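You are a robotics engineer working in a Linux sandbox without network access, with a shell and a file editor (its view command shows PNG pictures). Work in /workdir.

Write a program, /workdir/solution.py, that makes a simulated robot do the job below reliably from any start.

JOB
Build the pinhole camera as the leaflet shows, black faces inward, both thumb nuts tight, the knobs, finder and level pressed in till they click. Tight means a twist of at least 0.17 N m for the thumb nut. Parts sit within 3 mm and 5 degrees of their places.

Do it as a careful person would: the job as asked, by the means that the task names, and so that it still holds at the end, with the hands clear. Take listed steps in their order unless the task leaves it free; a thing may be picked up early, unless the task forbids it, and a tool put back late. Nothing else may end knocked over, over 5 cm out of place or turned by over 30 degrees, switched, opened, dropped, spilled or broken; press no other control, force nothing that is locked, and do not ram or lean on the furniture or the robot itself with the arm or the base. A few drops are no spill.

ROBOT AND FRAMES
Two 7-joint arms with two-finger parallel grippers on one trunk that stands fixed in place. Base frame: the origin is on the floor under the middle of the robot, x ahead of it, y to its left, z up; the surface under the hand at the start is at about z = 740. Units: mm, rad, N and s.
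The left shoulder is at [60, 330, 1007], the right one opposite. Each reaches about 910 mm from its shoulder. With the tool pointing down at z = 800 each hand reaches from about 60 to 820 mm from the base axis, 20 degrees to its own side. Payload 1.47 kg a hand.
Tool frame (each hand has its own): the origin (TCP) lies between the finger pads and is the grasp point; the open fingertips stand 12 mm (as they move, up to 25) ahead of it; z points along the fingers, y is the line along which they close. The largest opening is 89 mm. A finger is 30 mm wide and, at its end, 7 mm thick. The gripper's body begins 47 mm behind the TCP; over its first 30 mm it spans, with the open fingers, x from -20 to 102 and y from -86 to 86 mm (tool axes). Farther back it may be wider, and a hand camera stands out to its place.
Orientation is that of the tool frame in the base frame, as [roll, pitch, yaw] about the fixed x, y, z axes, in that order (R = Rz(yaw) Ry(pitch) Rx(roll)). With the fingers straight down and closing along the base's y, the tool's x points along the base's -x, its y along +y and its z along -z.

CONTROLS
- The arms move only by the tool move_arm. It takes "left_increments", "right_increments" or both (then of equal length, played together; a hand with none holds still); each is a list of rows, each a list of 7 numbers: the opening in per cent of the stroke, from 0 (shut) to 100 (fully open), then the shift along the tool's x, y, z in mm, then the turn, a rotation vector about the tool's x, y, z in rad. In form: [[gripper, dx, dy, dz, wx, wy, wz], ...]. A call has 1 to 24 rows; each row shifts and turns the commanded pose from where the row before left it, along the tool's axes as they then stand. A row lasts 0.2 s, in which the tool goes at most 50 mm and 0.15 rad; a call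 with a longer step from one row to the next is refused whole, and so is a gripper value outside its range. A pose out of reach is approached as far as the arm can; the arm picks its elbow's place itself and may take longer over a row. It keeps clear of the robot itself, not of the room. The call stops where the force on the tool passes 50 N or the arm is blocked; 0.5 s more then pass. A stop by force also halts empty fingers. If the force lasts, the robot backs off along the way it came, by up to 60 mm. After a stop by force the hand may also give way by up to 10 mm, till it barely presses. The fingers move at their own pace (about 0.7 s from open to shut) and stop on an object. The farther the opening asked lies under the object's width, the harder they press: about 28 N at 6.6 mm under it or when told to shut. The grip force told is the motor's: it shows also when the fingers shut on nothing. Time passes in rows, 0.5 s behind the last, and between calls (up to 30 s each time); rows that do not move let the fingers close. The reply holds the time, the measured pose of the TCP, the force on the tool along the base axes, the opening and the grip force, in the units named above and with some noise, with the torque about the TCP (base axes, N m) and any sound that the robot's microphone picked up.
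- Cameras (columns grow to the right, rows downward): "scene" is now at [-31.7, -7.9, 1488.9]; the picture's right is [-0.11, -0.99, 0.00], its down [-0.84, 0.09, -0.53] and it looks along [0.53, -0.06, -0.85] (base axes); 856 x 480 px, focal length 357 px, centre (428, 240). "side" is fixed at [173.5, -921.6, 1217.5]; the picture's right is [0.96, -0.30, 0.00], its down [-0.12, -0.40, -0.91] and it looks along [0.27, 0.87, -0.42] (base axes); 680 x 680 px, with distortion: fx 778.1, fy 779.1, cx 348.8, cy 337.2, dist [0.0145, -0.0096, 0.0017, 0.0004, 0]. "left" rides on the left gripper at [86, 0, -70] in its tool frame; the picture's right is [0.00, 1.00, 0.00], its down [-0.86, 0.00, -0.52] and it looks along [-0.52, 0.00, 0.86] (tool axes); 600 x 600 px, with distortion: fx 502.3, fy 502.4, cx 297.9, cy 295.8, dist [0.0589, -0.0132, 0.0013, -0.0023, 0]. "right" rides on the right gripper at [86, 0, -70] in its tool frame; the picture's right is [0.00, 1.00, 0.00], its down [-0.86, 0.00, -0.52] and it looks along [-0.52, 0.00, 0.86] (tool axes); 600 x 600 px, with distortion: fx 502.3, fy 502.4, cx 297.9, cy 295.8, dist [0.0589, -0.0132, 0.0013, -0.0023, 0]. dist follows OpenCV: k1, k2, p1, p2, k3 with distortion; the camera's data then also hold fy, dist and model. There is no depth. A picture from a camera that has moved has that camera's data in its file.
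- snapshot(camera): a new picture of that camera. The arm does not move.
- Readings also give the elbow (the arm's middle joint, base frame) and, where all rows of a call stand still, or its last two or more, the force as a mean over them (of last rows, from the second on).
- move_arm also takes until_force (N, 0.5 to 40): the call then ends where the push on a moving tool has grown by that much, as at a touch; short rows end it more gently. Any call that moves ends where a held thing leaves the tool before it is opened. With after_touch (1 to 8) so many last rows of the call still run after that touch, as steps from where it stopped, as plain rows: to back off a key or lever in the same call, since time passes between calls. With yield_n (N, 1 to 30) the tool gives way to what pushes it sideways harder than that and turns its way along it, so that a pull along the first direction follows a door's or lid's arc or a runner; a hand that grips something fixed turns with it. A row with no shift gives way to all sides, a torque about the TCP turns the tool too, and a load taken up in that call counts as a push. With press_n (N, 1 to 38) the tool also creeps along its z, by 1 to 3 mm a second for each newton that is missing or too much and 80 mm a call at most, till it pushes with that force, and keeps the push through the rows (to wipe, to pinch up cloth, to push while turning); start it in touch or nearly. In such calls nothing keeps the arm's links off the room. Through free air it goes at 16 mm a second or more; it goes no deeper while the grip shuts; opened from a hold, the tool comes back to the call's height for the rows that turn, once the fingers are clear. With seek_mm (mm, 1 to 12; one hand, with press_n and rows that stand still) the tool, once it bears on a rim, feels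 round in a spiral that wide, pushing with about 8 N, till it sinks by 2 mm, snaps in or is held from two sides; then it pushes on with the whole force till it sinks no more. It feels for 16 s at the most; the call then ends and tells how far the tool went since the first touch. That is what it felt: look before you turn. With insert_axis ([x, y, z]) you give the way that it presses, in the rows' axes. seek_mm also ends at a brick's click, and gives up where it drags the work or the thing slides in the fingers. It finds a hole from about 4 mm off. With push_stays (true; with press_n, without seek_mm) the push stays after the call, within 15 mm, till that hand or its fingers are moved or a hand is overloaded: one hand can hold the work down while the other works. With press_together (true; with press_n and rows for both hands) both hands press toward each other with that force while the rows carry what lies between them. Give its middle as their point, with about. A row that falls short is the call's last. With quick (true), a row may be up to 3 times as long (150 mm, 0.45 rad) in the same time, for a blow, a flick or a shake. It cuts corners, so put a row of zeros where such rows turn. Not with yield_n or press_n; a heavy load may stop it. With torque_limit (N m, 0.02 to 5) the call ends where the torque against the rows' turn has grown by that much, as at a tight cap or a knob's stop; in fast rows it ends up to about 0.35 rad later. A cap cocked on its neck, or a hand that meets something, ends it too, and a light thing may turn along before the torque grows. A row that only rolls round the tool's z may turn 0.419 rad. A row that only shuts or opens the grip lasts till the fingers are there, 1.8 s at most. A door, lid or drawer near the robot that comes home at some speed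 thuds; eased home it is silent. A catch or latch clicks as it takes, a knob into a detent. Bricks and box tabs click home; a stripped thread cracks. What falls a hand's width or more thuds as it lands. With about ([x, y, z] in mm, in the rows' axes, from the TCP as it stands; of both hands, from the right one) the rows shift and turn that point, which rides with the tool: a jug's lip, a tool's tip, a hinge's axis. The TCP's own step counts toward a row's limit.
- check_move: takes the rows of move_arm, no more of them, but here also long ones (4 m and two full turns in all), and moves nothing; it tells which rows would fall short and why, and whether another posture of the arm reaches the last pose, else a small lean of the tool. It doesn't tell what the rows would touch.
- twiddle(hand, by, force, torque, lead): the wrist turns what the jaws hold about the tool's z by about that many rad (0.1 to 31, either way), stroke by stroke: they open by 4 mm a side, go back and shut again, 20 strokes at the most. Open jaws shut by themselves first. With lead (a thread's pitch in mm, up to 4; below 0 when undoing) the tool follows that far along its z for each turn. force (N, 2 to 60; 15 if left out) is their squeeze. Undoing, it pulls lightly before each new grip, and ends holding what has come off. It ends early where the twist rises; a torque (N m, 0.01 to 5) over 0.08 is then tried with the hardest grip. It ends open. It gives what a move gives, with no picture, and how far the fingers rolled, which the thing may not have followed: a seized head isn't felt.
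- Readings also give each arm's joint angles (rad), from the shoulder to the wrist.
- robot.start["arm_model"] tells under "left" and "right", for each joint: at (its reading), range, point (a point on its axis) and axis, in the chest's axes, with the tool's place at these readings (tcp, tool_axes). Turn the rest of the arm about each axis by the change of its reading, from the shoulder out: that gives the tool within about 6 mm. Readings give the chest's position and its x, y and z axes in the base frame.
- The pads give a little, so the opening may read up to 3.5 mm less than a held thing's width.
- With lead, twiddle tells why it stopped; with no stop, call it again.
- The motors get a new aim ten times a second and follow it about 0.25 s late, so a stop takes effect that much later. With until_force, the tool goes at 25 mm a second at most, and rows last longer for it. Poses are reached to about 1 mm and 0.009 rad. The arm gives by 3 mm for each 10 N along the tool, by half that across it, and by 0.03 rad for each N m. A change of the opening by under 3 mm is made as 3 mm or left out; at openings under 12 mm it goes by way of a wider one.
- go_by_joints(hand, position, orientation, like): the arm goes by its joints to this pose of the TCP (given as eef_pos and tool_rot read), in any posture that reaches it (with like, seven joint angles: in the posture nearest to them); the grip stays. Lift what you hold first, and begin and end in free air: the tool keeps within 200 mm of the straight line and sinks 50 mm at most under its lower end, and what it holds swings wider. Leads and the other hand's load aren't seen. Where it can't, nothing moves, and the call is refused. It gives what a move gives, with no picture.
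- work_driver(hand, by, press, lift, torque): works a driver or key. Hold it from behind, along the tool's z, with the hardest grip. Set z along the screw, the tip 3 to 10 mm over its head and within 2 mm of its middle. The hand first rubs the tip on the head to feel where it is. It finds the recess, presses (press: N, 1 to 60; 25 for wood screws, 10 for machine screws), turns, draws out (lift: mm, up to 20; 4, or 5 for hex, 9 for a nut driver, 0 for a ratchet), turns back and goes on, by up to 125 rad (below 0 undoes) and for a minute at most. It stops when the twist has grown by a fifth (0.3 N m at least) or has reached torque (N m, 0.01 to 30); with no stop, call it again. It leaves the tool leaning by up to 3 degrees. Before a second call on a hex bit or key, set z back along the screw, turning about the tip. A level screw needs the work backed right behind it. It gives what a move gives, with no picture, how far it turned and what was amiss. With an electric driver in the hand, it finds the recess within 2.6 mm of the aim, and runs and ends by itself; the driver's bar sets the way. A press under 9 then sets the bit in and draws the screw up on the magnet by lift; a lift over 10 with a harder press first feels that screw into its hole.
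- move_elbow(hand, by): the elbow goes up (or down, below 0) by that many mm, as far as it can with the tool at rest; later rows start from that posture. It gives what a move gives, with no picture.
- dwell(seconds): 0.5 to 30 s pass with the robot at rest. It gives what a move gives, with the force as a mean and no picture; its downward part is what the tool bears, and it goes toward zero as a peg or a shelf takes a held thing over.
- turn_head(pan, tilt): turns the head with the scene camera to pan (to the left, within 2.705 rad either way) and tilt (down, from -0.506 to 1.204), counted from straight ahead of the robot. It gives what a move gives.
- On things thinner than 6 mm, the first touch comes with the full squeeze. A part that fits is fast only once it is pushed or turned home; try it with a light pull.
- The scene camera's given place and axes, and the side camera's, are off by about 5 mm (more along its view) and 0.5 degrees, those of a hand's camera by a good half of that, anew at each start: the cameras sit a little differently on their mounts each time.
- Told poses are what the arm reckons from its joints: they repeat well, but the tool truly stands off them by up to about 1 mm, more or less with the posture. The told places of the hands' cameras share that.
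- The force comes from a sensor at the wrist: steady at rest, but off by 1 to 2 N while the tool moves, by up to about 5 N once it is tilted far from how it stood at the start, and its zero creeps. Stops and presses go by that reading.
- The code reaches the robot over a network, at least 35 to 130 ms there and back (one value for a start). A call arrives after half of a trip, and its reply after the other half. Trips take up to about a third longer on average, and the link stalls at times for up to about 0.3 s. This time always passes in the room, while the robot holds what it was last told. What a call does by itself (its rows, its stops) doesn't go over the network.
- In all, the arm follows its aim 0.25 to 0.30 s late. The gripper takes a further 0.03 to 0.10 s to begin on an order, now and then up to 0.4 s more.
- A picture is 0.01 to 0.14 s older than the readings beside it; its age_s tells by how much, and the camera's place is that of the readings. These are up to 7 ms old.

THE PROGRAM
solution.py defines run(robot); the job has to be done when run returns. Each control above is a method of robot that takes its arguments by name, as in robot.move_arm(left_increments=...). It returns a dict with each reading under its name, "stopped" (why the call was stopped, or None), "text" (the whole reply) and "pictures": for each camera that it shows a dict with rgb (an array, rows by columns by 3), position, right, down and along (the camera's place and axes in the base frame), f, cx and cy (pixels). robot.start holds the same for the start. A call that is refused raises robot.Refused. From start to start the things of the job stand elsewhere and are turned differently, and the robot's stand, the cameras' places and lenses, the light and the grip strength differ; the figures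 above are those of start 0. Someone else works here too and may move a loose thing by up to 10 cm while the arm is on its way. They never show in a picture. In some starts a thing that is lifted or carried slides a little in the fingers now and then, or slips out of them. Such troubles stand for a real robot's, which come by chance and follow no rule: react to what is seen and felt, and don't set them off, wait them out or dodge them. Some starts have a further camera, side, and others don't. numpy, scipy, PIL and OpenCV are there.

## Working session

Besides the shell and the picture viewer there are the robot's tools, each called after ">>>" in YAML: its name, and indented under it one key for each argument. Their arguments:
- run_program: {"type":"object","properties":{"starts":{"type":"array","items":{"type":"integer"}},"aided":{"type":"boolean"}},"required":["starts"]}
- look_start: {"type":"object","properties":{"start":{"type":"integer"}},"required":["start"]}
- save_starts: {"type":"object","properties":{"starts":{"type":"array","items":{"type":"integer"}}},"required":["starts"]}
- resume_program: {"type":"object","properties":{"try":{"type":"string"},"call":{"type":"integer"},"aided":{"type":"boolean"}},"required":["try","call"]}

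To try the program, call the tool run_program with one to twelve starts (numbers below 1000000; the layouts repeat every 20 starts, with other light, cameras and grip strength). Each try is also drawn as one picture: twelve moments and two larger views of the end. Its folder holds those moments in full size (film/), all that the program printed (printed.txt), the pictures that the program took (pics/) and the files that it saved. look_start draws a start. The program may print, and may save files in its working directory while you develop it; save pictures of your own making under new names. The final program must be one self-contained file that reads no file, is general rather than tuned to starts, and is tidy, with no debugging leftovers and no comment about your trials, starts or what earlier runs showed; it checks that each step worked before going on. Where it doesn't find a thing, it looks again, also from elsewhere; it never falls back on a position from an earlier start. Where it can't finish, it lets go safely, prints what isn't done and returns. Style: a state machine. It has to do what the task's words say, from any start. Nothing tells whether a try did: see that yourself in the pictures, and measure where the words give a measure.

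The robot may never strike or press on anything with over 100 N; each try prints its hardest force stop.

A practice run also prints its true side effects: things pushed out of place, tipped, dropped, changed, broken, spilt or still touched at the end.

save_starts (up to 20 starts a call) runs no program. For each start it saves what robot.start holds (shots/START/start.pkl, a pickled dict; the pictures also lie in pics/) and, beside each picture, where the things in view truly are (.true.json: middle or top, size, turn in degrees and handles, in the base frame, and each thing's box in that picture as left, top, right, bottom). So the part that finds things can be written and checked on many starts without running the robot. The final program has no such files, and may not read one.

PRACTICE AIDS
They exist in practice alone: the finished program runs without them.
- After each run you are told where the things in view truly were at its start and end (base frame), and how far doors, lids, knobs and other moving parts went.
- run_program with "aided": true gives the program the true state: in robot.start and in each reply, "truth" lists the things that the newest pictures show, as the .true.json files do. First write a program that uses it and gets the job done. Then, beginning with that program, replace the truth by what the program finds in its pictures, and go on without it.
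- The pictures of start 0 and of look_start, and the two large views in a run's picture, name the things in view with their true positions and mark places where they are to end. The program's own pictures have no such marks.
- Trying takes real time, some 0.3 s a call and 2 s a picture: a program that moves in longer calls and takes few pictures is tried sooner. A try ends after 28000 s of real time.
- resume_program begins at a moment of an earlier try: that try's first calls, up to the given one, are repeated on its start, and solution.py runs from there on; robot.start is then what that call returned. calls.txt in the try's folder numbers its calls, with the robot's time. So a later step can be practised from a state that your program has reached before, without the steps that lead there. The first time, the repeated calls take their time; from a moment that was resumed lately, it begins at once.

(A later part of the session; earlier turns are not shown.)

```bash
cd /workdir/dev; cat p04_view.py p05_find.py
```

```text
# ---------------------------------------------------------------- pictures and edge fitting

LINEAR = ((np.arange(256) / 255) ** 2.2).astype(np.float32)


class View:
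    """One picture with its camera's pose; blinds are (shape, pose) that hide things in it."""

    def __init__(self, picture, mount_error=None):
        self.rgb = np.asarray(picture["rgb"])
        axes = np.column_stack([picture["right"], picture["down"], picture["along"]])
        self.told = pose(picture["position"], Rotation.from_matrix(axes).as_matrix())
        self.T = self.told if mount_error is None else self.told @ mount_error
        self.focal = np.array([picture["f"], picture.get("fy", picture["f"])], float)
        self.centre = np.array([picture["cx"], picture["cy"]], float)
        self.dist = np.asarray(picture.get("dist", np.zeros(5)), float)
        self.size = np.array(self.rgb.shape[1::-1])
        self.blinds = []
        self._tones = None

    @property
    def eye(self):
        return self.T[:3, 3]

    @property
    def tones(self):
        """The picture in linear light, smoothed a little and scaled to a middle of one."""
        if self._tones is None:
            smooth = cv2.GaussianBlur(LINEAR[self.rgb], (0, 0), 0.7)
            self._tones = smooth / max(0.03, np.median(smooth[::8, ::8, 1]))
        return self._tones

    def bend(self, x, y):
        k1, k2, p1, p2, k3 = self.dist
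        r2 = np.minimum(x * x + y * y, 2.0)
        k = 1 + r2 * (k1 + r2 * (k2 + r2 * k3))
        return (x * k + 2 * p1 * x * y + p2 * (r2 + 2 * x * x),
                y * k + p1 * (r2 + 2 * y * y) + 2 * p2 * x * y)

    def project(self, P):
        C = (np.asarray(P, float) - self.eye) @ self.T[:3, :3]
        depth = np.maximum(C[..., 2], 1.0)
        return np.stack(self.bend(C[..., 0] / depth, C[..., 1] / depth), -1) * self.focal + self.centre

    def rays(self, pixels):
        goal = (np.asarray(pixels, float) - self.centre) / self.focal
        q = goal.copy()
        for _ in range(4):
            q += goal - np.stack(self.bend(q[..., 0], q[..., 1]), -1)
        return np.concatenate([q, np.ones_like(q[..., :1])], -1) @ self.T[:3, :3].T

    def on_level(self, pixels, z):
        rays = self.rays(pixels)
        return self.eye + rays * ((z - self.eye[2]) / np.minimum(rays[..., 2], -1e-3))[..., None]

    def within(self, pixels, margin=4):
        return ((pixels >= margin) & (pixels < self.size - margin)).all(-1)

    def sees(self, P, solids=(), grow=0.0):
        """Which points lie in the picture with nothing of solids or the blinds before them."""
        seen = self.within(self.project(P))
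        rays = P - self.eye
        reach = 1 - 0.5 / np.linalg.norm(rays, axis=1)
        for group, margin in ((solids, grow), (self.blinds, 0.0)):
            for shape, T in group:
                eye = (self.eye - T[:3, 3]) @ T[:3, :3]
                seen &= shape.cast(eye, rays @ T[:3, :3], margin - 0.03)[0] > reach
        return seen

    def outline(self, shape, T, others=()):
        """The visible edge samples of a shape at pose T: points and tangents in its frame."""
        P, D = shape.edges(apply(inv(T), self.eye))
        W = apply(T, P)
        seen = self.sees(W, [(shape, T)])
        seen[seen] = self.sees(W[seen], others, 0.4)
        seen &= np.abs((unit(W - self.eye) * (D @ T[:3, :3].T)).sum(1)) < 0.985
        return P[seen], D[seen]

    def normals(self, W, D):
        """Pixels of world points and the unit normals there of edges that run along D."""
        pixels = self.project(W)
        along = unit(self.project(W + 0.2 * D) - pixels)
        return pixels, np.stack([-along[..., 1], along[..., 0]], -1)

    def steps(self, pixels, normals, reach):
        """Colour steps across each edge: the offsets and strengths of the four clearest."""
        s = np.arange(-reach - 2, reach + 3, dtype=np.float32)
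        along = np.stack([normals[:, 1], -normals[:, 0]], -1)
        profile = 0
        for side in (-1.3, 0.0, 1.3):
            at = ((pixels + side * along)[:, None] + s[:, None] * normals[:, None]).astype(np.float32)
            profile = profile + cv2.remap(self.tones, at, None, cv2.INTER_CUBIC,
                                          borderMode=cv2.BORDER_REPLICATE) / 3
        slope = np.linalg.norm(profile[:, 2:] - profile[:, :-2], axis=2) / 2
        before, here, after = slope[:, :-2], slope[:, 1:-1], slope[:, 2:]
        peak = (here >= before) & (here > after)
        offset = s[2:-2] + 0.5 * (before - after) / np.minimum(before - 2 * here + after, -1e-6)
        strength = np.where(peak, 50 * here / (np.abs(profile[:, 2:-2].mean(2)) + 0.06) ** 0.7, 0)
        best = np.argsort(-strength, 1)[:, :4]
        return np.take_along_axis(offset, best, 1), np.take_along_axis(strength, best, 1)


class Track:
    """A shape's edge samples in one view, with the steps found near them."""

    def __init__(self, view, shape, T, others, reach):
        self.view = view
        self.P, D = view.outline(shape, T, others)
        if len(self.P):
            self.pixels, self.normals = view.normals(apply(T, self.P), D @ T[:3, :3].T)
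            self.offsets, self.strengths = view.steps(self.pixels, self.normals, reach)

    def match(self, T, width):
        """World points, misses in pixels, weights, and how a miss grows with a point's shift."""
        view, W = self.view, apply(T, self.P)
        moved = ((view.project(W) - self.pixels) * self.normals).sum(1)
        misses = moved[:, None] - self.offsets
        clear = np.clip((self.strengths - EDGE_NOISE) / (2 * EDGE_NOISE), 0, 1)
        clear = clear * np.sqrt(self.strengths / (self.strengths.max(1, keepdims=True) + 1e-6))
        weights = clear / (1 + (misses / width) ** 2) ** 2
        pick = (np.arange(len(W)), weights.argmax(1))
        C = (W - view.eye) @ view.T[:3, :3]
        g = self.normals * view.focal / C[:, 2:]
        g = np.column_stack([g, -(g * C[:, :2]).sum(1) / C[:, 2]]) @ view.T[:3, :3].T
        return W, misses[pick], weights[pick], g


EDGE_NOISE = 2.2
COARSE, FINE = (12, 7, 4, 3), (5, 3)


def twist(step, frame, about):
    """The world motion for a step (shift, turn) along the axes of frame about a point."""
    R = rot(frame @ step[3:])
    return pose(about - R @ about + frame @ step[:3], R)


def fit(shape, T, views, freedom, frame=np.eye(3), about=None, others=(), reaches=FINE):
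    """Fits a shape's pose to the edges in views.

    freedom holds the spreads allowed for shifts along and turns about the axes of frame.
    Returns the pose, the share of its edges that the pictures bear out, and their number.
    """
    about = apply(T, shape.middle) if about is None else about
    stiffness = 1 / np.maximum(np.asarray(freedom, float), 1e-6) ** 2
    start, total, tracks = T, np.zeros(6), []
    for reach in reaches:
        tracks = [t for t in (Track(v, shape, T, others, reach) for v in views) if len(t.P)]
        if not tracks:
            return start, 0.0, 0
        for width in (0.7 * reach, 0.45 * reach, 0.3 * reach):
            H, b = np.diag(stiffness), stiffness * total
            for track in tracks:
                W, miss, weight, g = track.match(T, width)
                J = np.hstack([g @ frame, cross(W - about - frame @ total[:3], g) @ frame])
                weight = weight / (0.5 * width) ** 2 / 3
                H, b = H + (J.T * weight) @ J, b + J.T @ (weight * miss)
            total = total - np.linalg.solve(H, b)
            T = twist(total, frame, about) @ start
    weights = np.concatenate([t.match(T, 1.5)[2] for t in tracks])
    return T, float(weights.mean()), len(weights)


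def calibrate(shape, T, views):
    """Fits how a hand's camera sits on its mount to views of a thing that stands on the table.

    Returns the camera's pose in its told frame, the thing's pose and the share of edges borne out.
    """
    spreads = [3] * 3 + [0.006] * 3 + [10, 10, 0.7, 0.002, 0.002, 0.06] + [0.4] * 3 * len(views)
    stiffness = 1 / np.array(spreads) ** 2
    start, about, total = T, T[:3, 3], np.zeros(len(spreads))
    for reach in (14, 9) + FINE:
        tracks = [(k, Track(view, shape, T, (), reach)) for k, view in enumerate(views)]
        tracks = [(k, track) for k, track in tracks if len(track.P)]
        for width in (0.7 * reach, 0.45 * reach, 0.3 * reach):
            H, b = np.diag(stiffness), stiffness * total
            for k, track in tracks:
                W, miss, weight, g = track.match(T, width)
                R, J = track.view.T[:3, :3], np.zeros((len(W), len(spreads)))
                J[:, :6] = -np.hstack([g @ R, cross(W - track.view.eye, g) @ R])
                J[:, 6:12] = np.hstack([g, cross(W - about, g)])
                J[:, 12 + 3 * k:15 + 3 * k] = -g
                weight = weight / (0.5 * width) ** 2 / 3
                H, b = H + (J.T * weight) @ J, b + J.T @ (weight * miss)
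            total = total - np.linalg.solve(H, b)
            error, T = pose(total[:3], rot(total[3:6])), twist(total[6:12], np.eye(3), about) @ start
            for view, offset in zip(views, total[12:].reshape(-1, 3)):
                view.T = pose(offset) @ view.told @ error
    return error, T, float(np.mean([t.match(T, 1.5)[2].mean() for _, t in tracks] or 0.0))


# ---------------------------------------------------------------- finding things by colour

#COLOURS
LEVELS, STRAY, VOID = 64, 0.4, -1


def hues(linear, mat):
    """Log ratios of red and blue to green, and log brightness, all against the mat's colour."""
    logs = np.log(linear / mat + 0.05)
    return np.stack([logs[..., 0] - logs[..., 1], logs[..., 2] - logs[..., 1], logs[..., 1]], -1)


def mat_colour(rgb):
    pixels = LINEAR[rgb[::4, ::4]].reshape(-1, 3)
    r, g, b = pixels.T
    green = (g > 1.25 * r) & (g > 1.05 * b) & (g > 0.02)
    return np.median(pixels[green], 0) if green.sum() > 200 else np.array([0.10, 0.17, 0.11])


class Reading:
    """A view read by its colours, against a backdrop of the table and the things already known."""

    def __init__(self, view, table=None, solids=()):
        self.view = view
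        r, g, b = (view.rgb.astype(np.int32) * LEVELS >> 8).transpose(2, 0, 1)
        cells = (r * LEVELS + g) * LEVELS + b
        present = np.bincount(cells.ravel(), minlength=LEVELS ** 3) > 0
        self.cells = (np.cumsum(present) - 1).astype(np.uint16)[cells]
        colours = (np.column_stack(np.unravel_index(np.flatnonzero(present), (LEVELS,) * 3)) + 0.5) / LEVELS
        features = hues(colours ** 2.2, mat_colour(view.rgb))[:, None]
        self.odds = np.zeros((len(colours), len(PAINT)), np.float32)
        for name, blobs in COLOURS.items():
            share, middle, spread = np.hsplit(np.array(blobs), (1, 4))
            density = np.exp(-0.5 * (((features - middle) / spread) ** 2).sum(2)) / spread.prod(1)
            self.odds[:, PAINT[name]] = density @ share[:, 0] / STRAY
        rows, columns = np.mgrid[0:view.size[1]:2, 0:view.size[0]:2]
        self.rays = view.rays(np.stack([columns, rows], -1)).astype(np.float32)
        self.depth = (TABLE - view.eye[2]) / np.minimum(self.rays[..., 2], -1e-3)
        self.ground = (view.eye[:2] + self.rays[..., :2] * self.depth[..., None]).astype(np.float32)
        self.paint = np.zeros(self.depth.shape, np.int8)
        for shape, T in view.blinds:
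            self.cover(shape, T, VOID)
        if table is not None:
            self.keep_to(table)
        for shape, T in solids:
            self.cover(shape, T)

    def keep_to(self, table):
        self.paint[(self.paint == PAINT["mat"]) & (margin_in(table, self.ground) < 0)] = VOID

    def cover(self, shape, T, paint=None, grow=0.0):
        """Adds a solid to the backdrop."""
        corners = apply(T, list(itertools.product(*zip(shape.lo - grow, shape.hi + grow))))
        pixels = np.clip(self.view.project(corners) / 2, -4, 1e4)
        (u0, v0), (u1, v1) = np.maximum(pixels.min(0) - 3, 0).astype(int), pixels.max(0).astype(int) + 5
        for top in range(v0, min(v1, len(self.rays)), 40):
            window = np.s_[top:min(top + 40, v1), u0:u1]
            rays = self.rays[window]
            if rays.size:
                far, paints = shape.cast(apply(inv(T), self.view.eye), rays.reshape(-1, 3) @ T[:3, :3], grow)
                far, paints = far.reshape(rays.shape[:2]), paints.reshape(rays.shape[:2])
                nearer = far < self.depth[window]
                self.depth[window][nearer] = far[nearer]
                self.paint[window][nearer] = paints[nearer] if paint is None else paint

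    def _gain(self, cells, paint, behind):
        own, other = self.odds[cells, paint], self.odds[cells, behind]
        return (own - other - 0.5) / (own + other + 1)

    def gains(self, paints):
        """At half size, how much better than the backdrop one of paints explains each pixel."""
        gain = np.max([self._gain(self.cells[::2, ::2], paint, self.paint) for paint in paints], 0)
        return np.where(self.paint == VOID, 0, gain).astype(np.float32)

    def unexplained(self):
        return (self.odds[self.cells[::2, ::2], self.paint] < 0.3) & (self.paint == PAINT["mat"])

    def score(self, shape, poses, thin=1, swell=1.0):
        """For each pose of a shape: the gain summed over its picture, and that picture's area."""
        view = self.view
        P, N, paints = (column[::thin] for column in shape.skin)
        P = shape.middle + swell * (P - shape.middle)
        local = inv(view.T) @ poses
        C = (local[:, :3, :3] @ P.T + local[:, :3, 3:]).astype(np.float32)
        eyes = -(local[:, :3, 3:].transpose(0, 2, 1) @ local[:, :3, :3])[:, 0]
        facing = (eyes @ N.T - (N * P).sum(1)) * thin * swell ** 2
        owner, point = np.nonzero((facing > 0) & (C[:, 2] > 20))
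        x, y, z = C[owner, :, point].T
        pixels = np.rint(np.stack(view.bend(x / z, y / z), -1) * view.focal + view.centre).astype(int)
        inside = view.within(pixels, 0)
        u, v = np.clip(pixels, 0, view.size - 1).T
        behind = self.paint[v // 2, u // 2]
        counts = inside & (behind != VOID) & (behind != paints[point]) & (z < self.depth[v // 2, u // 2] + 6)
        area = counts * facing[owner, point] * view.focal.prod() / z ** 3
        gain = self._gain(self.cells[v, u], paints[point], behind)
        return np.array([np.bincount(owner, weights, len(poses)) for weights in (gain * area, area)])


def margin_in(outline, points):
    """How far inside a convex outline points lie."""
    sides = unit(np.roll(outline, -1, 0) - outline)
    inward = np.column_stack([-sides[:, 1], sides[:, 0]]).astype(np.float32)
    return (points @ inward.T - (outline * inward).sum(1).astype(np.float32)).min(-1)


def table_outline(readings):
    """The convex outline of the mat that the readings show."""
    points = []
    for reading in readings:
        mat = (reading.odds[reading.cells[::2, ::2], PAINT["mat"]] > 20) & (reading.paint != VOID)
        mat = cv2.morphologyEx(mat.astype(np.uint8), cv2.MORPH_OPEN, np.ones((5, 5), np.uint8))
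        points.append(reading.ground[(mat > 0) & (np.abs(reading.ground) < 1500).all(2)])
    hull = cv2.convexHull(np.vstack(points))
    return cv2.approxPolyDP(hull, 6, True)[:, 0].astype(float)


def seeds(kind, readings, count):
    """The likeliest places for a kind's middle, by its tints."""
    found = []
    size = np.sort(kind.shape.hi - kind.shape.lo)
    level = TABLE + kind.shape.lowest(kind.rests[0]) + kind.rests[0][2] @ kind.shape.middle
    for reading in readings:
        scale = reading.view.focal[0] / 2 / np.median(reading.depth)
        sigma = max(0.8, 0.2 * math.sqrt(size[1] * size[2]) * scale)
        small = min(1.0, 3 / sigma)
        gain = cv2.resize(np.maximum(reading.gains(kind.tints), -0.15), None, fx=small, fy=small,
                          interpolation=cv2.INTER_AREA)
        gain = cv2.GaussianBlur(gain, (0, 0), sigma * small)
        wide = int(3 * sigma * small) | 1
        rows, columns = np.nonzero((gain >= cv2.dilate(gain, np.ones((wide, wide), np.uint8))) & (gain > 0.04))
        places = reading.view.on_level((np.column_stack([columns, rows]) + 0.5) * 2 / small - 1, level)
        found += zip(gain[rows, columns], places)
    chosen = []
    for _, place in sorted(found, key=lambda item: -item[0]):
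        if len(chosen) < count and all(norm(place - other) > 0.7 * size[1] for other in chosen):
            chosen.append(place)
    return chosen


def total_score(shape, poses, readings, thin=1, swell=1.0):
    return sum(reading.score(shape, np.asarray(poses), thin, swell) for reading in readings)


def search(kind, readings, place, floor, keep):
    """The poses at rest about a place that explain the colours best, each with its oddness."""
    shape, turns, states, odd = kind.shape, [], [], []
    for number, rest in enumerate(kind.rests):
        on_end = abs(rest[2, 2]) > 0.99
        count = 1 if kind.spin == 0 and on_end else 16
        for k in range(count // 2 if kind.spin == 2 and on_end else count):
            turns.append(pose((0, 0, shape.lowest(rest) + rest[2] @ shape.middle), rest) @ pose(-shape.middle))
            states.append((place[0], place[1], 2 * math.pi * k / count))
            odd.append(number >= kind.usual)
    turns, states, odd = np.array(turns), np.array(states), np.array(odd)

    def poses(states, turns):
        T = np.tile(np.eye(4), states.shape[:-1] + (1, 1))
        T[..., 0, 0] = T[..., 1, 1] = np.cos(states[..., 2])
        T[..., 1, 0], T[..., 0, 1] = np.sin(states[..., 2]), -np.sin(states[..., 2])
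        T[..., :2, 3], T[..., 2, 3] = states[..., :2], floor(states[..., :2])
        return T @ turns

    moves = np.vstack([np.zeros(3), np.eye(3), -np.eye(3)]) * (0.22 * shape.radius, 0.22 * shape.radius, 0.25)
    for sweep in range(14):
        trials = states[:, None] + moves * 0.79 ** sweep
        gain = total_score(shape, poses(trials, turns[:, None]).reshape(-1, 4, 4), readings,
                           5 if sweep < 4 else 3 if sweep < 9 else 1)[0].reshape(len(states), -1)
        states, gain = trials[np.arange(len(states)), gain.argmax(1)], gain.max(1)
        chosen = []
        for k in np.argsort(0.15 * odd * np.abs(gain) - gain):
            twins = [j for j in chosen if abs(wrap(states[k, 2] - states[j, 2])) < 0.15]
            if not any((turns[k] == turns[j]).all() for j in twins):
                chosen.append(k)
        chosen = chosen[:max(keep, int(len(states) * 0.75))]
        states, turns, odd = states[chosen], turns[chosen], odd[chosen]
    return list(zip(poses(states, turns), odd))[:keep]


class Find:
    """A pose for a kind, refined on the edges, with how well the pictures bear it out."""

    def __init__(self, kind, T, readings, others=(), odd=False):
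        shape, views = kind.shape, [reading.view for reading in readings]
        lean = kind.leans if abs(T[2, 2]) < 0.99 else 0.012
        loose = max(3.0, 0.05 * shape.radius)
        self.kind, self.odd = kind, odd
        self.T, self.support, self.samples = fit(
            shape, T, views, (loose, loose, 0.8, lean, lean, 2 * loose / shape.radius),
            others=near_to(others, shape, T), reaches=COARSE if loose > 4 else COARSE[1:])
        self.middle = apply(self.T, shape.middle)
        self.gain, self.area = total_score(shape, [self.T], readings)[:, 0]
        gain, area = total_score(shape, [self.T], readings, swell=1.35)[:, 0]
        self.purity = self.gain / max(self.area, 30)
        self.halo = (gain - self.gain) / max(area - self.area, 30)
        self.merit = self.purity + self.support - 0.6 * max(self.halo + 0.4, 0)


def near_to(solids, shape, T, within=90.0):
    middle = apply(T, shape.middle)
    return [(other, U) for other, U in solids
            if other.distance(apply(inv(U), middle)[None])[0] < shape.radius + within]


def best_of(finds):
    """Of several readings of one thing, that which explains most."""
    most = max(find.area for find in finds) + 1
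    return max(finds, key=lambda find: find.gain / most + 1.5 * find.support - 0.1 * find.odd)


def clutter_in(reading):
    """Round stand-ins for the large things in a picture that nothing known explains."""
    cell, corner = 4.0, np.array([0.0, -1000.0])
    rows, columns = np.mgrid[0:300, 0:500]
    ground = np.dstack([corner[0] + cell * rows, corner[1] + cell * columns, np.full(rows.shape, TABLE)])
    seen = cv2.remap(reading.unexplained().astype(np.uint8),
                     (reading.view.project(ground) / 2).astype(np.float32), None, cv2.INTER_NEAREST)
    large = cv2.morphologyEx(seen, cv2.MORPH_OPEN, cv2.getStructuringElement(cv2.MORPH_ELLIPSE, (11, 11)))
    for outline in cv2.findContours(large, cv2.RETR_EXTERNAL, cv2.CHAIN_APPROX_SIMPLE)[0]:
        (column, row), radius = cv2.minEnclosingCircle(outline)
        yield corner + cell * np.array([row, column]), cell * radius
```

```bash
cd /workdir/dev; cat p06_arm.py p07_route.py p08_bench.py
```

```text
# ---------------------------------------------------------------- arms

STROKE = 88.8
DOWN = np.diag([-1.0, 1.0, -1.0])


def tip_at(gap):
    """How far the fingertips stand ahead of the TCP at an opening."""
    lean = (35.465 - (STROKE - gap) / 2) / 55
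    return 55 * math.sqrt(1 - lean * lean) - 30.04


@functools.lru_cache(maxsize=64)
def hand_balls(gap):
    """The hand at an opening as balls in the tool frame: middles and radii."""
    balls = []
    for back, side in itertools.product((0, 2.5, 5, 8, 12, 16, 21, 27, 34, 42), BOTH):
        wide = min(16.0, 12 + 0.8 * back)
        thick = float(np.interp(back, (0, 12, 20, 45), (7, 8.5, 15, 26)))
        rim = [(x, y) for x in np.linspace(-wide, wide, 9) for y in (0, thick)]
        rim += [(k * wide, y * thick) for k in BOTH for y in (0.33, 0.67)]
        balls += [(x, side * (gap / 2 + y), tip_at(gap) - back, 0) for x, y in rim]
    balls += [(0, y * (gap / 2 + 24), -66, 20) for y in np.linspace(-1, 1, 7)]
    balls += [(0, k * (gap / 2 + 22), tip_at(gap) - 58, 18) for k in BOTH]
    balls += [(84, k * 10, -70, 22) for k in BOTH] + [(0, k * 20, -105, 42) for k in BOTH]
    balls += [(55, 0, -100, 24), (0, 0, -150, 46), (0, 0, -200, 50), (0, 0, -245, 55)]
    balls = np.array(balls)
    return balls[:, :3], balls[:, 3]


@functools.lru_cache(maxsize=64)
def finger_shape(gap):
    """What the fingers hide from the hand's own camera."""
    tip = tip_at(gap) + 0.7
    layers = ((0, 14, 8.5), (14, 40, 17), (40, 70, 42))
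    return Shape([box(33.5, (k * (gap / 2 - 0.8), k * (gap / 2 + thick)), (tip - far, tip - near), "black")
                  for k in BOTH for near, far, thick in layers], step=50)


def between(A, B, count):
    """Poses at even steps from A, which is left out, to B."""
    swing = rotvec(A[:3, :3].T @ B[:3, :3])
    return [pose(A[:3, 3] + t * (B[:3, 3] - A[:3, 3]), A[:3, :3] @ rot(t * swing))
            for t in np.arange(1, count + 1) / count]


def raised(T, by):
    return shift(z=by) @ T


class Chain:
    """An arm's kinematics, from the robot's own model of its joints."""

    def __init__(self, model, chest):
        self.at, self.limits = np.array(model["at"]), np.array(model["range"])
        self.points = apply(chest, model["point"])
        self.axes = unit(np.array(model["axis"]) @ chest[:3, :3].T)
        self.tool = chest @ pose(model["tcp"], Rotation.from_matrix(
            np.array(model["tool_axes"]).T).as_matrix())
        self.skews = np.array([cross(axis, np.eye(3)).T for axis in self.axes])

    def forward(self, Q):
        """For rows of joint angles: the tool's poses, and each joint's point and axis."""
        T = np.tile(np.eye(4), (len(Q), 1, 1))
        step, points, axes = T.copy(), [], []
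        for point, axis, K, angle in zip(self.points, self.axes, self.skews, (Q - self.at).T):
            points.append(T[:, :3, :3] @ point + T[:, :3, 3])
            axes.append(T[:, :3, :3] @ axis)
            angle = angle[:, None, None]
            step[:, :3, :3] = np.eye(3) + np.sin(angle) * K + (1 - np.cos(angle)) * (K @ K)
            step[:, :3, 3] = point - step[:, :3, :3] @ point
            T = T @ step
        return T @ self.tool, np.stack(points, 1), np.stack(axes, 1)

    def room(self, Q):
        return np.minimum(Q - self.limits[:, 0], self.limits[:, 1] - Q)

    def solve(self, goals, seed):
        """Joint angles for each goal and how awkward they are (inf where it isn't reached)."""
        goals = np.asarray(goals)
        Q = np.tile(seed, (len(goals), 1))
        for _ in range(24):
            T, points, axes = self.forward(Q)
            z = T[:, :3, 2]
            miss = np.hstack([(goals[:, :3, 3] - T[:, :3, 3]) / 300, goals[:, :3, 2] - z])
            ease = np.clip(self.room(Q) / 0.3, 0.15, 1)
            J = ease[..., None] * np.concatenate([cross(axes, T[:, None, :3, 3] - points) / 300,
                                                  cross(axes, z[:, None])], 2)
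            step = ease * (J @ np.linalg.solve(J.transpose(0, 2, 1) @ J + 5e-4 * np.eye(6),
                                               miss[..., None]))[..., 0]
            step /= np.maximum(np.abs(step).max(1, keepdims=True) / 0.25, 1)
            Q = np.clip(Q + step, self.limits[:, 0] + 0.03, self.limits[:, 1] - 0.03)
        T, _, axes = self.forward(Q)
        x, goal_x = T[:, :3, 0], goals[:, :3, 0]
        Q[:, 6] = wrap(Q[:, 6] + np.arctan2((cross(x, goal_x) * axes[:, 6]).sum(1), (x * goal_x).sum(1)))
        room = self.room(Q)
        elbow = np.linalg.norm(points[:, 5] - points[:, 0], axis=1)
        strain = (6 * np.maximum(0.5 - room[:, 6], 0) + 6 * np.maximum(0.45 - Q[:, 5], 0)
                  + 0.05 * np.maximum(elbow - 615, 0) + 2 * np.maximum(np.abs(Q[:, 4]) - 1.3, 0))
        reached = (np.abs(miss).max(1) < 2e-3) & (room[:, 6] > 0.08)
        return Q, np.where(reached, strain, np.inf)

    def forearm(self, q):
        """Balls along the wrist and the forearm."""
        points = self.forward(q[None])[1][0]
        share = np.linspace(0, 0.8, 5)[:, None]
        return points[5] + share * (points[3] - points[5]), np.full(5, 58.0)


class Arm:
    """One arm with its hand and camera. T is the measured pose and aim the commanded one."""

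    def __init__(self, rig, hand):
        start = rig.robot.start
        self.rig, self.hand, self.side = rig, hand, 1 if hand == "left" else -1
        chest = pose(start["chest position"], np.array(start["chest axes"]).T)
        self.chain = Chain(start["arm_model"][hand], chest)
        self.read(start)
        self.aim, self.grip = self.T, 100.0
        self.mount = inv(self.T) @ View(start["pictures"][hand]).told
        self.mount_error = np.eye(4)

    def read(self, reply):
        def reading(name):
            return np.array(reply[f"{self.hand}_{name}"], float)

        self.T = pose(reading("eef_pos"), Rotation.from_euler("xyz", reading("tool_rot")).as_matrix())
        self.q, self.force = reading("joint angles"), reading("ft_force")
        self.gap = float(reading("finger_gap"))

    def rows(self, path, stride, swing):
        rows, here = [], self.aim
        for goal in path:
            far, angle = apart(here, goal)
            for T in between(here, goal, math.ceil(max(far / stride, angle / swing) - 1e-4)):
                step, here = inv(here) @ T, T
                rows.append([self.grip, *step[:3, 3].tolist(), *rotvec(step).tolist()])
        return rows

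    def call(self, name, **arguments):
        """Runs a control that leaves the commanded pose about where the tool ends."""
        reply = self.rig.call(name, **arguments)
        turned = apart(self.aim, self.T)[1] > 0.015
        self.aim = self.T if turned else pose(self.T[:3, 3], self.aim[:3, :3])
        return reply

    def play(self, rows, **options):
        return self.call("move_arm", **{self.hand + "_increments": rows}, **options)

    def follow(self, path, stride=46.0, swing=0.145, rest=0, **options):
        """Moves through the poses of path; tells whether it came to the end unstopped."""
        still = [[self.grip] + [0.0] * 6]
        rows = self.rows(path, stride, swing) + still * rest or still
        calls = math.ceil(len(rows) / 24)
        for part in np.array_split(np.array(rows), calls):
            if self.play(part.tolist(), **options)["stopped"]:
                return False
        far, angle = apart(path[-1], self.T)
        if far < 2.5 and angle < 0.02:
            self.aim = path[-1]
        return far < 6 and angle < 0.05

    def reaches(self, path):
        """Asks the robot whether the arm can follow a path from where it is."""
        rows = self.rows(path, 1e3, 2.0) or [[self.grip] + [0.0] * 6]
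        try:
            reply = self.rig.robot.check_move(**{self.hand + "_increments": rows})
        except self.rig.robot.Refused:
            return False
        return not any("fall short" in key for key in reply)

    def settle(self, goal, point=(0, 0, 0), within=0.55):
        """Brings the tool to goal, most exactly at a point that is given in the tool frame."""
        for _ in range(4):
            miss = apply(goal, point) - apply(self.T, point)
            swing = rotvec(goal[:3, :3] @ self.T[:3, :3].T)
            swing = np.where(np.abs(swing) > 0.0058, swing, 0)
            if np.abs(miss).max() < within and not swing.any():
                return
            R = rot(swing)
            miss -= (R - np.eye(3)) @ self.T[:3, :3] @ point
            aim = pose(self.aim[:3, 3] + np.round(miss), R @ self.aim[:3, :3])
            self.follow([aim], stride=10, swing=0.05, rest=1)

    def set_gap(self, gap):
        aim, self.grip = self.aim, min(100.0, max(0.0, 100 * gap / STROKE))
        self.play([[self.grip] + [0.0] * 6])
        self.aim = aim

    def viewpoint(self, target, far, heading, lean=0.0):
        """The tool's pose for the camera to see target. The camera stands out from the hand toward
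        heading; with no lean it looks straight down, and with a lean it looks back at the hand's side."""
        camera = pose(target) @ turn(z=heading - QUARTER) @ turn(x=math.pi - lean) @ shift(z=-far)
        return camera @ inv(self.mount)

    def look(self):
        view = View(self.rig.robot.snapshot(camera=self.hand)["pictures"][self.hand], self.mount_error)
        view.tool = view.told @ inv(self.mount)
        view.blinds = [(finger_shape(round(self.gap)), view.tool)]
        return view


class Rig:
    """The robot, with the newest readings of both arms and what the microphone heard."""

    def __init__(self, robot):
        self.robot, self.heard = robot, ""
        self.arms = [Arm(self, hand) for hand in HANDS]

    def call(self, name, **arguments):
        reply = getattr(self.robot, name)(**arguments)
        for arm in self.arms:
            arm.read(reply)
        self.heard += reply["text"]
        return reply


# ---------------------------------------------------------------- free space

def clearance(points, radii, solids, enough=20.0):
    """The least room between balls and solids (shape, pose), counted up to enough."""
    least = enough
    for shape, T in solids:
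        local = (points - T[:3, 3]) @ T[:3, :3]
        near = (np.abs(local - shape.middle) - (shape.hi - shape.middle)).max(1) - radii < least
        if near.any():
            least = min(least, float((shape.distance(local[near]) - radii[near]).min()))
    return least


def swept(poses, points, radii):
    """Balls of the tool frame at each of the poses."""
    return np.vstack([apply(T, points) for T in poses]), np.tile(radii, len(poses))


def routes(arm, start, q0, goal, solids, load=None):
    """Paths from start up, across and down to goal that keep clear of solids, the lowest first."""
    Q, strain = arm.chain.solve([goal], q0)
    if not np.isfinite(strain[0]):
        return
    points, radii = hand_balls(round(arm.gap))
    few = (radii > 0) | (np.arange(len(radii)) % 3 == 0)
    points, radii = points[few], radii[few]
    if load is not None:
        held = apply(load[1], load[0].points[::4])
        points, radii = np.vstack([points, held]), np.concatenate([radii, np.zeros(len(held))])
    count = int(max(apart(start, goal)[0] / 70, np.abs(Q[0] - q0).max() / 0.35)) + 1
    shares = np.arange(count + 1)[:, None] / count
    turns = arm.chain.forward(q0 + shares * (Q[0] - q0))[0][:, :3, :3]
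    turns[0], turns[-1] = start[:3, :3], goal[:3, :3]
    for pull, lift in sorted(itertools.product((0, 120), range(0, 300, 20)), key=sum):
        places = start[:3, 3] + shares * (goal - start)[:3, 3]
        places[:, 2] = np.maximum(places[:, 2], min(start[2, 3], goal[2, 3]) + lift)
        places[:, 0] -= pull * np.sin(math.pi * shares[:, 0])
        path = [pose(p, R) for p, R in zip(places, turns)]
        dense = [T for A, B in zip(path, path[1:]) for T in between(A, B, 3)]
        balls, sizes = swept(path[:1] + dense, points, radii)
        if (balls[:, 2] - sizes).min() > TABLE + 15 and clearance(balls, sizes, solids, 14) >= 14:
            yield path + [goal]


# ---------------------------------------------------------------- what is on the table

LOOSE = ("front panel", "end block", "film roll", "finder", "level", "thumb nut", "knob")
SMALL = ("finder", "level", "thumb nut", "knob")
FOUND = 0.65


def loaded(holder):
    """A holder together with the parts that are always in it."""
    parts = [(KINDS[name].shape, slot) for name, slot in SLOTS[holder.name] if name not in LOOSE]
    return Kind(holder.name, joined([(holder.shape, np.eye(4))] + parts), "pine")


class Thing:
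    def __init__(self, kind, T):
        self.kind, self.T = kind, T

    @property
    def solid(self):
        return self.kind.shape, self.T

    @property
    def middle(self):
        return apply(self.T, self.kind.shape.middle)


class Bench:
    """The table, the loose things on it and the camera as far as it is built."""

    def __init__(self):
        self.table, self.base = None, None
        self.things, self.clutter, self.built = [], [], []

    def named(self, *names):
        return [thing for thing in self.things if thing.kind.name in names]

    def solids(self, *without):
        return [thing.solid for thing in self.things if thing not in without] + self.clutter

    def floor(self, places):
        """The height of the table or holder at places (x, y)."""
        z = np.full(np.shape(places)[:-1], TABLE)
        for holder in self.named(*SLOTS):
            top = holder.kind.shape.hi
            z = z + top[2] * (np.abs((places - holder.T[:2, 3]) @ holder.T[:2, :2]) < top[:2]).all(-1)
        return z

    def read(self, view, *without):
        return Reading(view, self.table, self.solids(*without))

    def finds(self, kind, readings, places, keep=3, without=()):
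        """What is found of a kind at places, the best first."""
        found = []
        for place in places:
            near = [r for r in readings if r.view.within(r.view.project(place), -kind.shape.radius)]
            if near:
                found.append(best_of([Find(kind, T, near, self.solids(*without), odd=odd)
                                      for T, odd in search(kind, near, place, self.floor, keep)]))
        distinct = []
        for find in sorted(found, key=lambda find: -find.merit):
            room = np.sort(kind.shape.hi - kind.shape.lo)[1] * 0.7
            if find.merit > FOUND and all(norm(find.middle - other.middle) > room for other in distinct):
                distinct.append(find)
        return distinct

    def add(self, kind, T, readings):
        self.things.append(Thing(kind, T))
        for reading in readings:
            reading.cover(kind.shape, T, grow=1.0)
        return self.things[-1]

    def missing(self, name):
        wanted = sum(step == name for step, _ in STEPS[len(self.built):]) if KINDS[name].jaws else 1
        return wanted - len(self.named(name))

    def seek(self, name, readings):
        """Adds the things of a kind that aren't known yet, as far as the readings show them."""
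        kind, count = KINDS[name], self.missing(name)
        if count > 0:
            sought = loaded(kind) if name in SLOTS else kind
            for find in self.finds(sought, readings, seeds(kind, readings, count + 3))[:count]:
                thing = self.add(kind, find.T, readings)
                if name in SLOTS:
                    self.unpack(thing, readings)

    def unpack(self, holder, readings):
        """Adds the parts in a holder's slots."""
        slots = [(KINDS[name], slot) for name, slot in SLOTS[holder.kind.name]]
        holder.T = max((holder.T, holder.T @ turn(z=math.pi)), key=lambda T: sum(
            total_score(kind.shape, [T @ slot], readings)[0, 0] for kind, slot in slots))
        for kind, slot in slots:
            find = Find(kind, holder.T @ slot, readings, [holder.solid])
            if kind.name not in LOOSE or find.purity > -0.3 and find.support > 0.45:
                self.add(kind, holder.T @ slot, readings)

    def survey(self, views, head, names):
        """Reads pictures from above, and one from the head, for the kinds named."""
        readings = [Reading(view) for view in views + [head]]
        if self.table is None:
            self.table = table_outline(readings)
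        for reading in readings:
            reading.keep_to(self.table)
            for shape, T in self.solids():
                reading.cover(shape, T, grow=1.0)
        close = readings[:-1]
        for name in names:
            if name == SMALL[0] and not self.clutter:
                self.mark_clutter(readings)
            known = len(self.things)
            self.seek(name, readings if name == "leaflet" else close)
            for thing in self.things[known:]:
                readings[-1].cover(*thing.solid, grow=10.0)

    def mark_clutter(self, readings):
        for reading in readings:
            for place, radius in clutter_in(reading):
                if all(shape.distance(apply(inv(T), (*place, TABLE + 5))[None])[0] > 25
                       for shape, T in self.solids()):
                    shape = Shape([cyl(2 * min(radius, 60), (0, 100), "print")], step=30)
                    self.clutter.append((shape, shift(*place, TABLE)))
        for reading, solid in itertools.product(readings, self.clutter):
            reading.cover(*solid, VOID)
```

```bash
cd /workdir/dev; cat lib0.py ds.py d1.py rs.sh d2.py show.py c2.py ex6.py; wc colours.py; head -c 600 colours.py
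```

```text
import pickle, os
D=os.path.dirname(os.path.abspath(__file__))
for f in ('p00_head','p01_geom','p02_shape','p03_parts','p04_view','p05_find','p06_arm','p07_route','p08_bench'):
    exec(compile(open(f'{D}/{f}.py').read(),f,'exec'))
from show import *
if os.path.exists(f'{D}/colours.py'): exec(open(f'{D}/colours.py').read())
np.set_printoptions(precision=2,suppress=True,linewidth=160)
def LV(p,err=None): return View(pickle.load(open(p,'rb')),err)
def overlay(view,items,crop=None,s=3,g=0.7,others=(),pad=12):
    pts=[]
    for k,(sh,T) in enumerate(items):
        P,Dd=view.outline(sh,T,[it for j,it in enumerate(items) if j!=k]+list(others))
        pts.append(view.project(apply(T,P)))
    if crop is None:
        a=np.vstack(pts); crop=(max(0,int(a[:,0].min())-pad),max(0,int(a[:,1].min())-pad),int(a[:,0].max())+pad,int(a[:,1].max())+pad)
    x0,y0,x1,y1=crop
    im=np.ascontiguousarray(up(gam(view.rgb[y0:y1,x0:x1],g),s))
    cols=[(255,0,0),(0,255,255),(255,255,0),(255,0,255),(0,255,0),(80,80,255)]
    for k,uv in enumerate(pts):
        for u,v in uv:
            cv2.circle(im,(int(((u-x0+.5)*s-.5)*16),int(((v-y0+.5)*s-.5)*16)),12,cols[k%6],-1,cv2.LINE_AA,4)
    return im

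def bundle(build,params,free,views,T,freedom,mount=np.zeros(6),mount_sd=None,view_sd=None,reaches=(8,5,3,3),others=(),psd=3.0,verbose=True,frame=np.eye(3)):
    """joint fit of model parameters, pose, mount error, and per-view offsets"""
    params=dict(params); p0=dict(params); T0=T; tot=np.zeros(6); m=np.array(mount,float); m0=m.copy(); nv=len(views); vo=np.zeros((nv,6))
    about=T[:3,3].copy(); nf=len(free)
    sd=np.concatenate([np.full(nf,psd),freedom,mount_sd if mount_sd is not None else np.zeros(6),np.tile(view_sd if view_sd is not None else np.zeros(6),nv)])
    stiff=1/np.maximum(sd,1e-7)**2
    def setv():
        for k,v in enumerate(views):
            v.T=twist(vo[k],np.eye(3),about)@v.told@pose(m[:3],rot(m[3:]))
    setv()
    for reach in reaches:
      for width in (0.6*reach,0.35*reach):
        sh=build(**params); shs=[build(**{**params,k:params[k]+1e-4}) for k in free]
        x=np.concatenate([[params[k]-p0[k] for k in free],tot,m-m0,vo.ravel()])
        H=np.diag(stiff); b=stiff*x; res=[]
        for k,v in enumerate(views):
            tr=Track(v,sh,T,others,reach)
            if not len(tr.P): continue
            W,miss,w,g=tr.match(T,width)
            eye=apply(inv(T),v.eye); P=sh.edges(eye)[0]
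            from scipy.spatial import cKDTree
            J=np.zeros((len(W),len(sd)))
            for j,s2 in enumerate(shs):
                P2=s2.edges(eye)[0]; dd,ix=cKDTree(P2).query(tr.P)
                dP=(P2[ix]-tr.P)/1e-4; dP[dd>1e-2]=0
                J[:,j]=((dP@T[:3,:3].T)*g).sum(1)
            J[:,nf:nf+6]=np.hstack([g@frame,cross(W-about,g)@frame])
            R=v.T[:3,:3]
            J[:,nf+6:nf+12]=-np.hstack([g@R,cross(W-v.eye,g)@R])
            J[:,nf+12+6*k:nf+18+6*k]=-np.hstack([g,cross(W-about,g)])
            ww=w/(0.4*width)**2/3
            H+=(J.T*ww)@J; b+=J.T@(ww*miss); res.append((np.sqrt((w*miss**2).sum()/w.sum()),w.mean()))
        dx=-np.linalg.solve(H,b)
        for j,k in enumerate(free): params[k]+=dx[j]
        tot+=dx[nf:nf+6]; m+=dx[nf+6:nf+12]; vo+=dx[nf+12:].reshape(nv,6)
        T=twist(tot,frame,about)@T0; setv()
    if verbose:
        C=np.sqrt(np.diag(np.linalg.inv(H)))
        print(', '.join(f'{k}={params[k]:.2f}' for j,k in enumerate(free)))
        print('pose',T[:3,3],np.degrees(rotvec(T)),'mount',m[:3],np.degrees(m[3:]),'rms,q',np.mean(res,0))
    return params,T,m,vo
import inspect
def defaults(f): return {k:v.default for k,v in inspect.signature(f).parameters.items()}
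def M6(m): return pose(m[:3],rot(m[3:]))
def yawp(p,deg): return pose(p,rot((0,0,math.radians(deg))))
VS=[.5,.5,.5,.0007,.0007,.0007]
from tr1 import *
import glob
def folder(i): return glob.glob(f'{D}/../runs/01[12]_start{i}/')[0]
def truth(i): return json.load(open(f'{D}/../shots/{i}/pics/000_scene.true.json'))['things']
def load(i,name,err=None):
    p=folder(i)+name+'.pkl'
    if not os.path.exists(p): return None
    d=pickle.load(open(p,'rb')); v=View(d,err)
    if 'tool' in d: v.tool=d['tool']; v.blinds=[(finger_shape(89),d['tool'])]
    return v
from ds import *
import sys,time
M=pickle.load(open('mounts.pkl','rb'))
REC=[]
_f=Bench.finds
def finds(self,kind,*a,**k):
    global FOUND
    import lib0; lib0.FOUND=-9; r=_f(self,kind,*a,**k); lib0.FOUND=FOUND
    REC.append((kind.name,self.missing(kind.name),r)); return [f for f in r if f.merit>FOUND]
Bench.finds=finds
def process(i):
    views=[load(i,f'{h}_{n}',M[i,h]) for h in HANDS for n in('s0','s1')]
    b=Bench(); b.survey(views,load(i,'scene'),('leaflet','tray','rack','base')+LOOSE); return b,views
if __name__=='__main__':
  out={}
  for i in map(int,sys.argv[1:]):
    REC.clear(); t=time.time(); b,views=process(i); t=time.time()-t
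    tr=truth_items(truth(i)); s=f'{i} {t:.0f}s cl{[(int(T[0,3]),int(T[1,3]),int(sh.hi[0])) for sh,T in b.clutter]}'
    for name,n,r in REC:
        k=KINDS[name]; s+=f' |{name[:7]}'
        for j,f in enumerate(r[:n+1]):
            e=[(apart(f.T@Lk@pose(k.shape.middle),T@pose(k.shape.middle))) for kk,Ts in tr if kk is k for T in Ts for Lk in (k.likenesses() if name!='rack' else [np.eye(4),turn(z=math.pi)])]
            e=min(e,key=lambda x:x[0]+10*x[1]) if e else (0,0)
            if j<n: s+=f' {f.merit:.2f}'+(f'!{e[0]:.0f}/{math.degrees(e[1]):.0f}' if e[0]>6 or e[1]>.2 else '')
            elif f.merit>.4: s+=f' ({f.merit:.2f})'
    print(s,[n for n in KINDS if b.missing(n)],flush=True)
    pickle.dump(([(t.kind.name,t.T) for t in b.things],[(sh.hi[0],T) for sh,T in b.clutter],b.table),open(f'/tmp/bench{i}.pkl','wb'))
export OMP_NUM_THREADS=1; (python d1.py $(seq 20 29) > /tmp/a.txt 2>&1 & python d1.py $(seq 30 39) > /tmp/b.txt 2>&1; wait); cat /tmp/a.txt /tmp/b.txt | sed 's/ cl\[[^]]*\]//'
from ds import *
import sys
M=pickle.load(open('mounts.pkl','rb'))
names=sys.argv[1].split(','); ims=[]
for i in range(20,40):
    th,cl,tb=pickle.load(open(f'/tmp/bench{i}.pkl','rb'))
    vs=[v for v in (load(i,f'{h}_{n}',M[i,h]) for h in HANDS for n in('s0','s1','c0','c1','c2','c3')) if v]
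    for name in names:
        Ts=[T for n,T in th if n==name]; k=KINDS[name]
        for j in range(sum(s==name for s,_ in STEPS)):
            im=np.zeros((96,96,3),np.uint8)
            if j<len(Ts):
                c=apply(Ts[j],k.shape.middle)
                ok=[v for v in vs if v.within(v.project(c),30) and v.sees(c[None])[0]]
                if ok:
                    v=min(ok,key=lambda v:norm(v.eye-c)); u=v.project(c); r=int(1.5*k.shape.radius*502/norm(v.eye-c))
                    P,_=v.outline(k.shape,Ts[j]); uv=v.project(apply(Ts[j],P))
                    im=cv2.resize(cv2.getRectSubPix(gam(v.rgb),(2*r,2*r),tuple(map(float,u))),(96,96),interpolation=cv2.INTER_CUBIC)
                    for p in (uv[::2]-u)*48/r+47.5:
                        if 0<=p[0]<95 and 0<=p[1]<95: im[int(p[1]+.5),int(p[0]+.5)]=(255,0,255)
            cv2.putText(im,str(i),(0,10),0,.35,(255,255,0)); ims.append(im)
mont(ims,len(ims)//20*(4 if len(ims)<=80 else 3),'../v/a.png')
import pickle,sys,numpy as np,cv2
from PIL import Image
def L(p):
    if p.endswith('.pkl'): return pickle.load(open(p,'rb'))['rgb']
    return np.array(Image.open(p).convert('RGB'))
def gam(a,g=0.7): return (255*(a/255.)**g).astype(np.uint8)
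def mont(ims,cols,out):
    h=max(i.shape[0] for i in ims); w=max(i.shape[1] for i in ims)
    rows=(len(ims)+cols-1)//cols
    M=np.zeros((rows*h,cols*w,3),np.uint8)
    for j,i in enumerate(ims): M[(j//cols)*h:(j//cols)*h+i.shape[0],(j%cols)*w:(j%cols)*w+i.shape[1]]=i
    Image.fromarray(M).save(out)
def up(a,s): return cv2.resize(a,None,fx=s,fy=s,interpolation=cv2.INTER_CUBIC)
from ds import *
# robust offline calibration: several random restarts
out={}
rng=np.random.default_rng(0)
for i in range(20,40):
    items=truth_items(truth(i)); T0=[T[0] for k,T in items if k.name=='base'][0]
    for h in HANDS:
        best=None
        for rep in range(6):
            vs=[v for v in (load(i,f'{h}_c{k}') for k in range(4)) if v]
            E,T,q=calibrate(KINDS['base'].shape,T0@shift(*rng.normal(0,1.5*min(rep,1),3)),vs)
            if best is None or q>best[2]: best=(E,T,q)
            if q>.755: break
        out[i,h]=best[0]
        if rep: print(i,h,rep,best[2])
pickle.dump(out,open('mounts.pkl','wb'))
import pickle, time
_LOG=open('log.txt','a')
def log(*a): print(*a,file=_LOG,flush=True)
def run(robot):
    rig=Rig(robot)
    t0=robot.start['truth']; t0=t0['things'] if isinstance(t0,dict) else t0
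    b=[x for x in t0 if x['name']=='camera base'][0]
    solids=[(Shape([box(900,1400,(0,105),'pine')],step=500),shift(500,0,740))]
    def snap(arm,name):
        p=robot.snapshot(camera=arm.hand)['pictures'][arm.hand]
        d={k:(np.array(p[k]) if k=='rgb' else p[k]) for k in p.keys()}
        d['tool']=arm.T; d['gap']=arm.gap; d['mount']=arm.mount
        pickle.dump(d,open(name+'.pkl','wb'))
    def go(arm,T,tag):
        t=time.time()
        path=next(routes(arm,arm.aim,arm.q,T,solids),None)
        if path is None: log(tag,'no route'); return False
        t1=time.time(); ok=arm.reaches(path); t2=time.time()
        if not ok: log(tag,'check fails'); return False
        Q=arm.chain.solve([T],arm.q)[0][0]
        ok=arm.follow(path,rest=1)
        log(tag,ok,len(path),np.round(apart(T,arm.T),3),np.round(arm.q,2),np.round(Q,2),'%.2f %.2f %.2f'%(t1-t,t2-t1,time.time()-t2))
        return ok
    def park(arm):
        go(arm,arm.viewpoint(np.array([480,arm.side*390,740.]),540,0,0),'park')
    A=rig.arms
    order=sorted(A,key=lambda a:-a.side*a.T[1,3])
    for arm in order:
        park(arm); snap(arm,arm.hand+'_s0')
    for arm in order:
        go(arm,arm.viewpoint(np.array([490,arm.side*120,740.]),540,-arm.side*.2,0),'s1'); snap(arm,arm.hand+'_s1')
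        c=np.array(b['centre'],float); c[2]=775
        rad=math.atan2(c[1]-arm.side*330,c[0]-60)
        for k,(h,lean,far) in enumerate(((0,0.1,260),(1.9,0.54,240),(0,0.7,240),(-1.9,0.54,240))):
            if go(arm,arm.viewpoint(c,far,rad+h,lean),f'c{k}'): snap(arm,f'{arm.hand}_c{k}')
        park(arm)
    p=robot.snapshot(camera='scene')['pictures']['scene']
    pickle.dump({k:(np.array(p[k]) if k=='rgb' else p[k]) for k in p.keys()},open('scene.pkl','wb'))
  43  314 2483 colours.py
# Each paint as blobs in hues(): its share, then the three middles and the three spreads.
COLOURS = {
    "mat": [(0.96, 0.01, 0.00, -0.00, 0.06, 0.06, 0.38),
            (0.03, 0.02, -0.05, -1.03, 0.07, 0.07, 0.50),
            (0.01, 0.00, -0.08, -1.28, 0.07, 0.07, 0.53)],
    "walnut": [(0.46, 1.06, -0.19, -0.94, 0.09, 0.12, 0.37),
               (0.28, 0.88, 0.08, -0.36, 0.08, 0.09, 0.34),
               (0.26, 0.80, -0.33, -1.85, 0.23, 0.12, 0.50)],
    "pine": [(0.48, 0.78, -0.22, 0.60, 0.06, 0.08, 0.34),
             (0.43, 0.87, -0.35, -0.17, 0.07, 0.08, 0.49),
             (0.10, 0.68
```

View /workdir/start0/pics/000_scene.png

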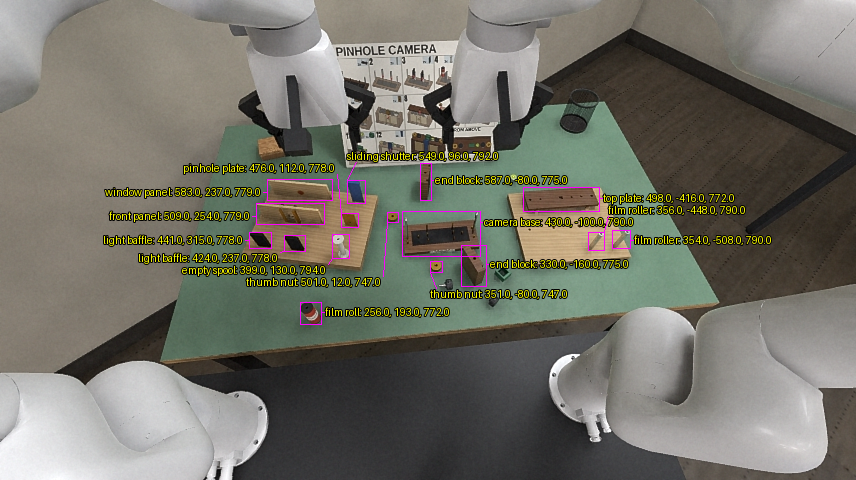

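```bash
cd /workdir; ls v runs; ls runs/001* runs/002* | head -60; cat dev/tr1.py
```

```text
runs:
002_start1
003_start0
004_start0
004_start1
005_start0
005_start4
006_start0
008_start0
009_start0
010_start1
011_start20
011_start21
011_start22
011_start23
011_start24
011_start25
011_start26
011_start27
011_start28
011_start29
011_start30
011_start31
012_start32
012_start33
012_start34
012_start35
012_start36
012_start37
012_start38
012_start39

v:
a.png
b.png
c.png
leaf0.png
leaf1.png
leaf2.png
leaf3.png
leaf4.png
leaf5.png
sc0.png
sc12.png
sc18.png
sc6.png
runs/002_start1:
pics
from lib0 import *
import json
NM={'camera base':'base','light baffle':'baffle','film roller':'roller','empty spool':'spool','sliding shutter':'shutter'}
def truth_items(things):
    out=[]
    for x in things:
        k=KINDS[NM.get(x['name'],x['name'])]; R=rot((0,0,math.radians(x['yaw'])))
        if x['tilt']>20:
            if k.name!='front panel': continue
            out.append((k,[pose(np.array(x['centre'])-R@rot(r)@k.shape.middle,R@rot(r)) for r in (FACE,BACK)])); continue
        if k.name=='end block': R=R@rot((0,0,math.pi))
        T=pose(x['centre'][:2]+[x['foot_top_z'][0]],R); out.append((k,[T]))
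        if k.name=='window panel': T=T@inv(SLOTS['rack'][4][1]); T[2,3]=740; out.append((KINDS['rack'],[T]))
        if k.name=='top plate': T=T@inv(SLOTS['tray'][2][1]); T[2,3]=740; out.append((KINDS['tray'],[T]))
    return out
def matref(rgb):
    a=LINEAR[rgb[::4,::4]].reshape(-1,3)+1e-4
    m=(a[:,1]>1.25*a[:,0])&(a[:,1]>1.05*a[:,2])&(a[:,1]>.02)
    return np.median(a[m],0),m.mean()
if __name__=='__main__':
  for i in range(0,40,3):
    s=pickle.load(open(f'../shots/{i}/start.pkl','rb'))
    print(i,'side' in s['pictures'],[ (c,(matref(s['pictures'][c]['rgb'])[0]*100).round(1).tolist(),round(float(matref(s['pictures'][c]['rgb'])[1]),2)) for c in ('left','right','scene')], s['pictures']['left']['f'],s['pictures']['left']['rgb'].shape,s['pictures']['scene']['f'])
  ims=[pickle.load(open(f'../shots/{i}/start.pkl','rb'))['pictures'][c]['rgb'][::2,::2] for i in range(20,30) for c in('left','right')]
  mont(ims,5,'../v/a.png')ls: cannot access 'runs/001*': No such file or directory
```

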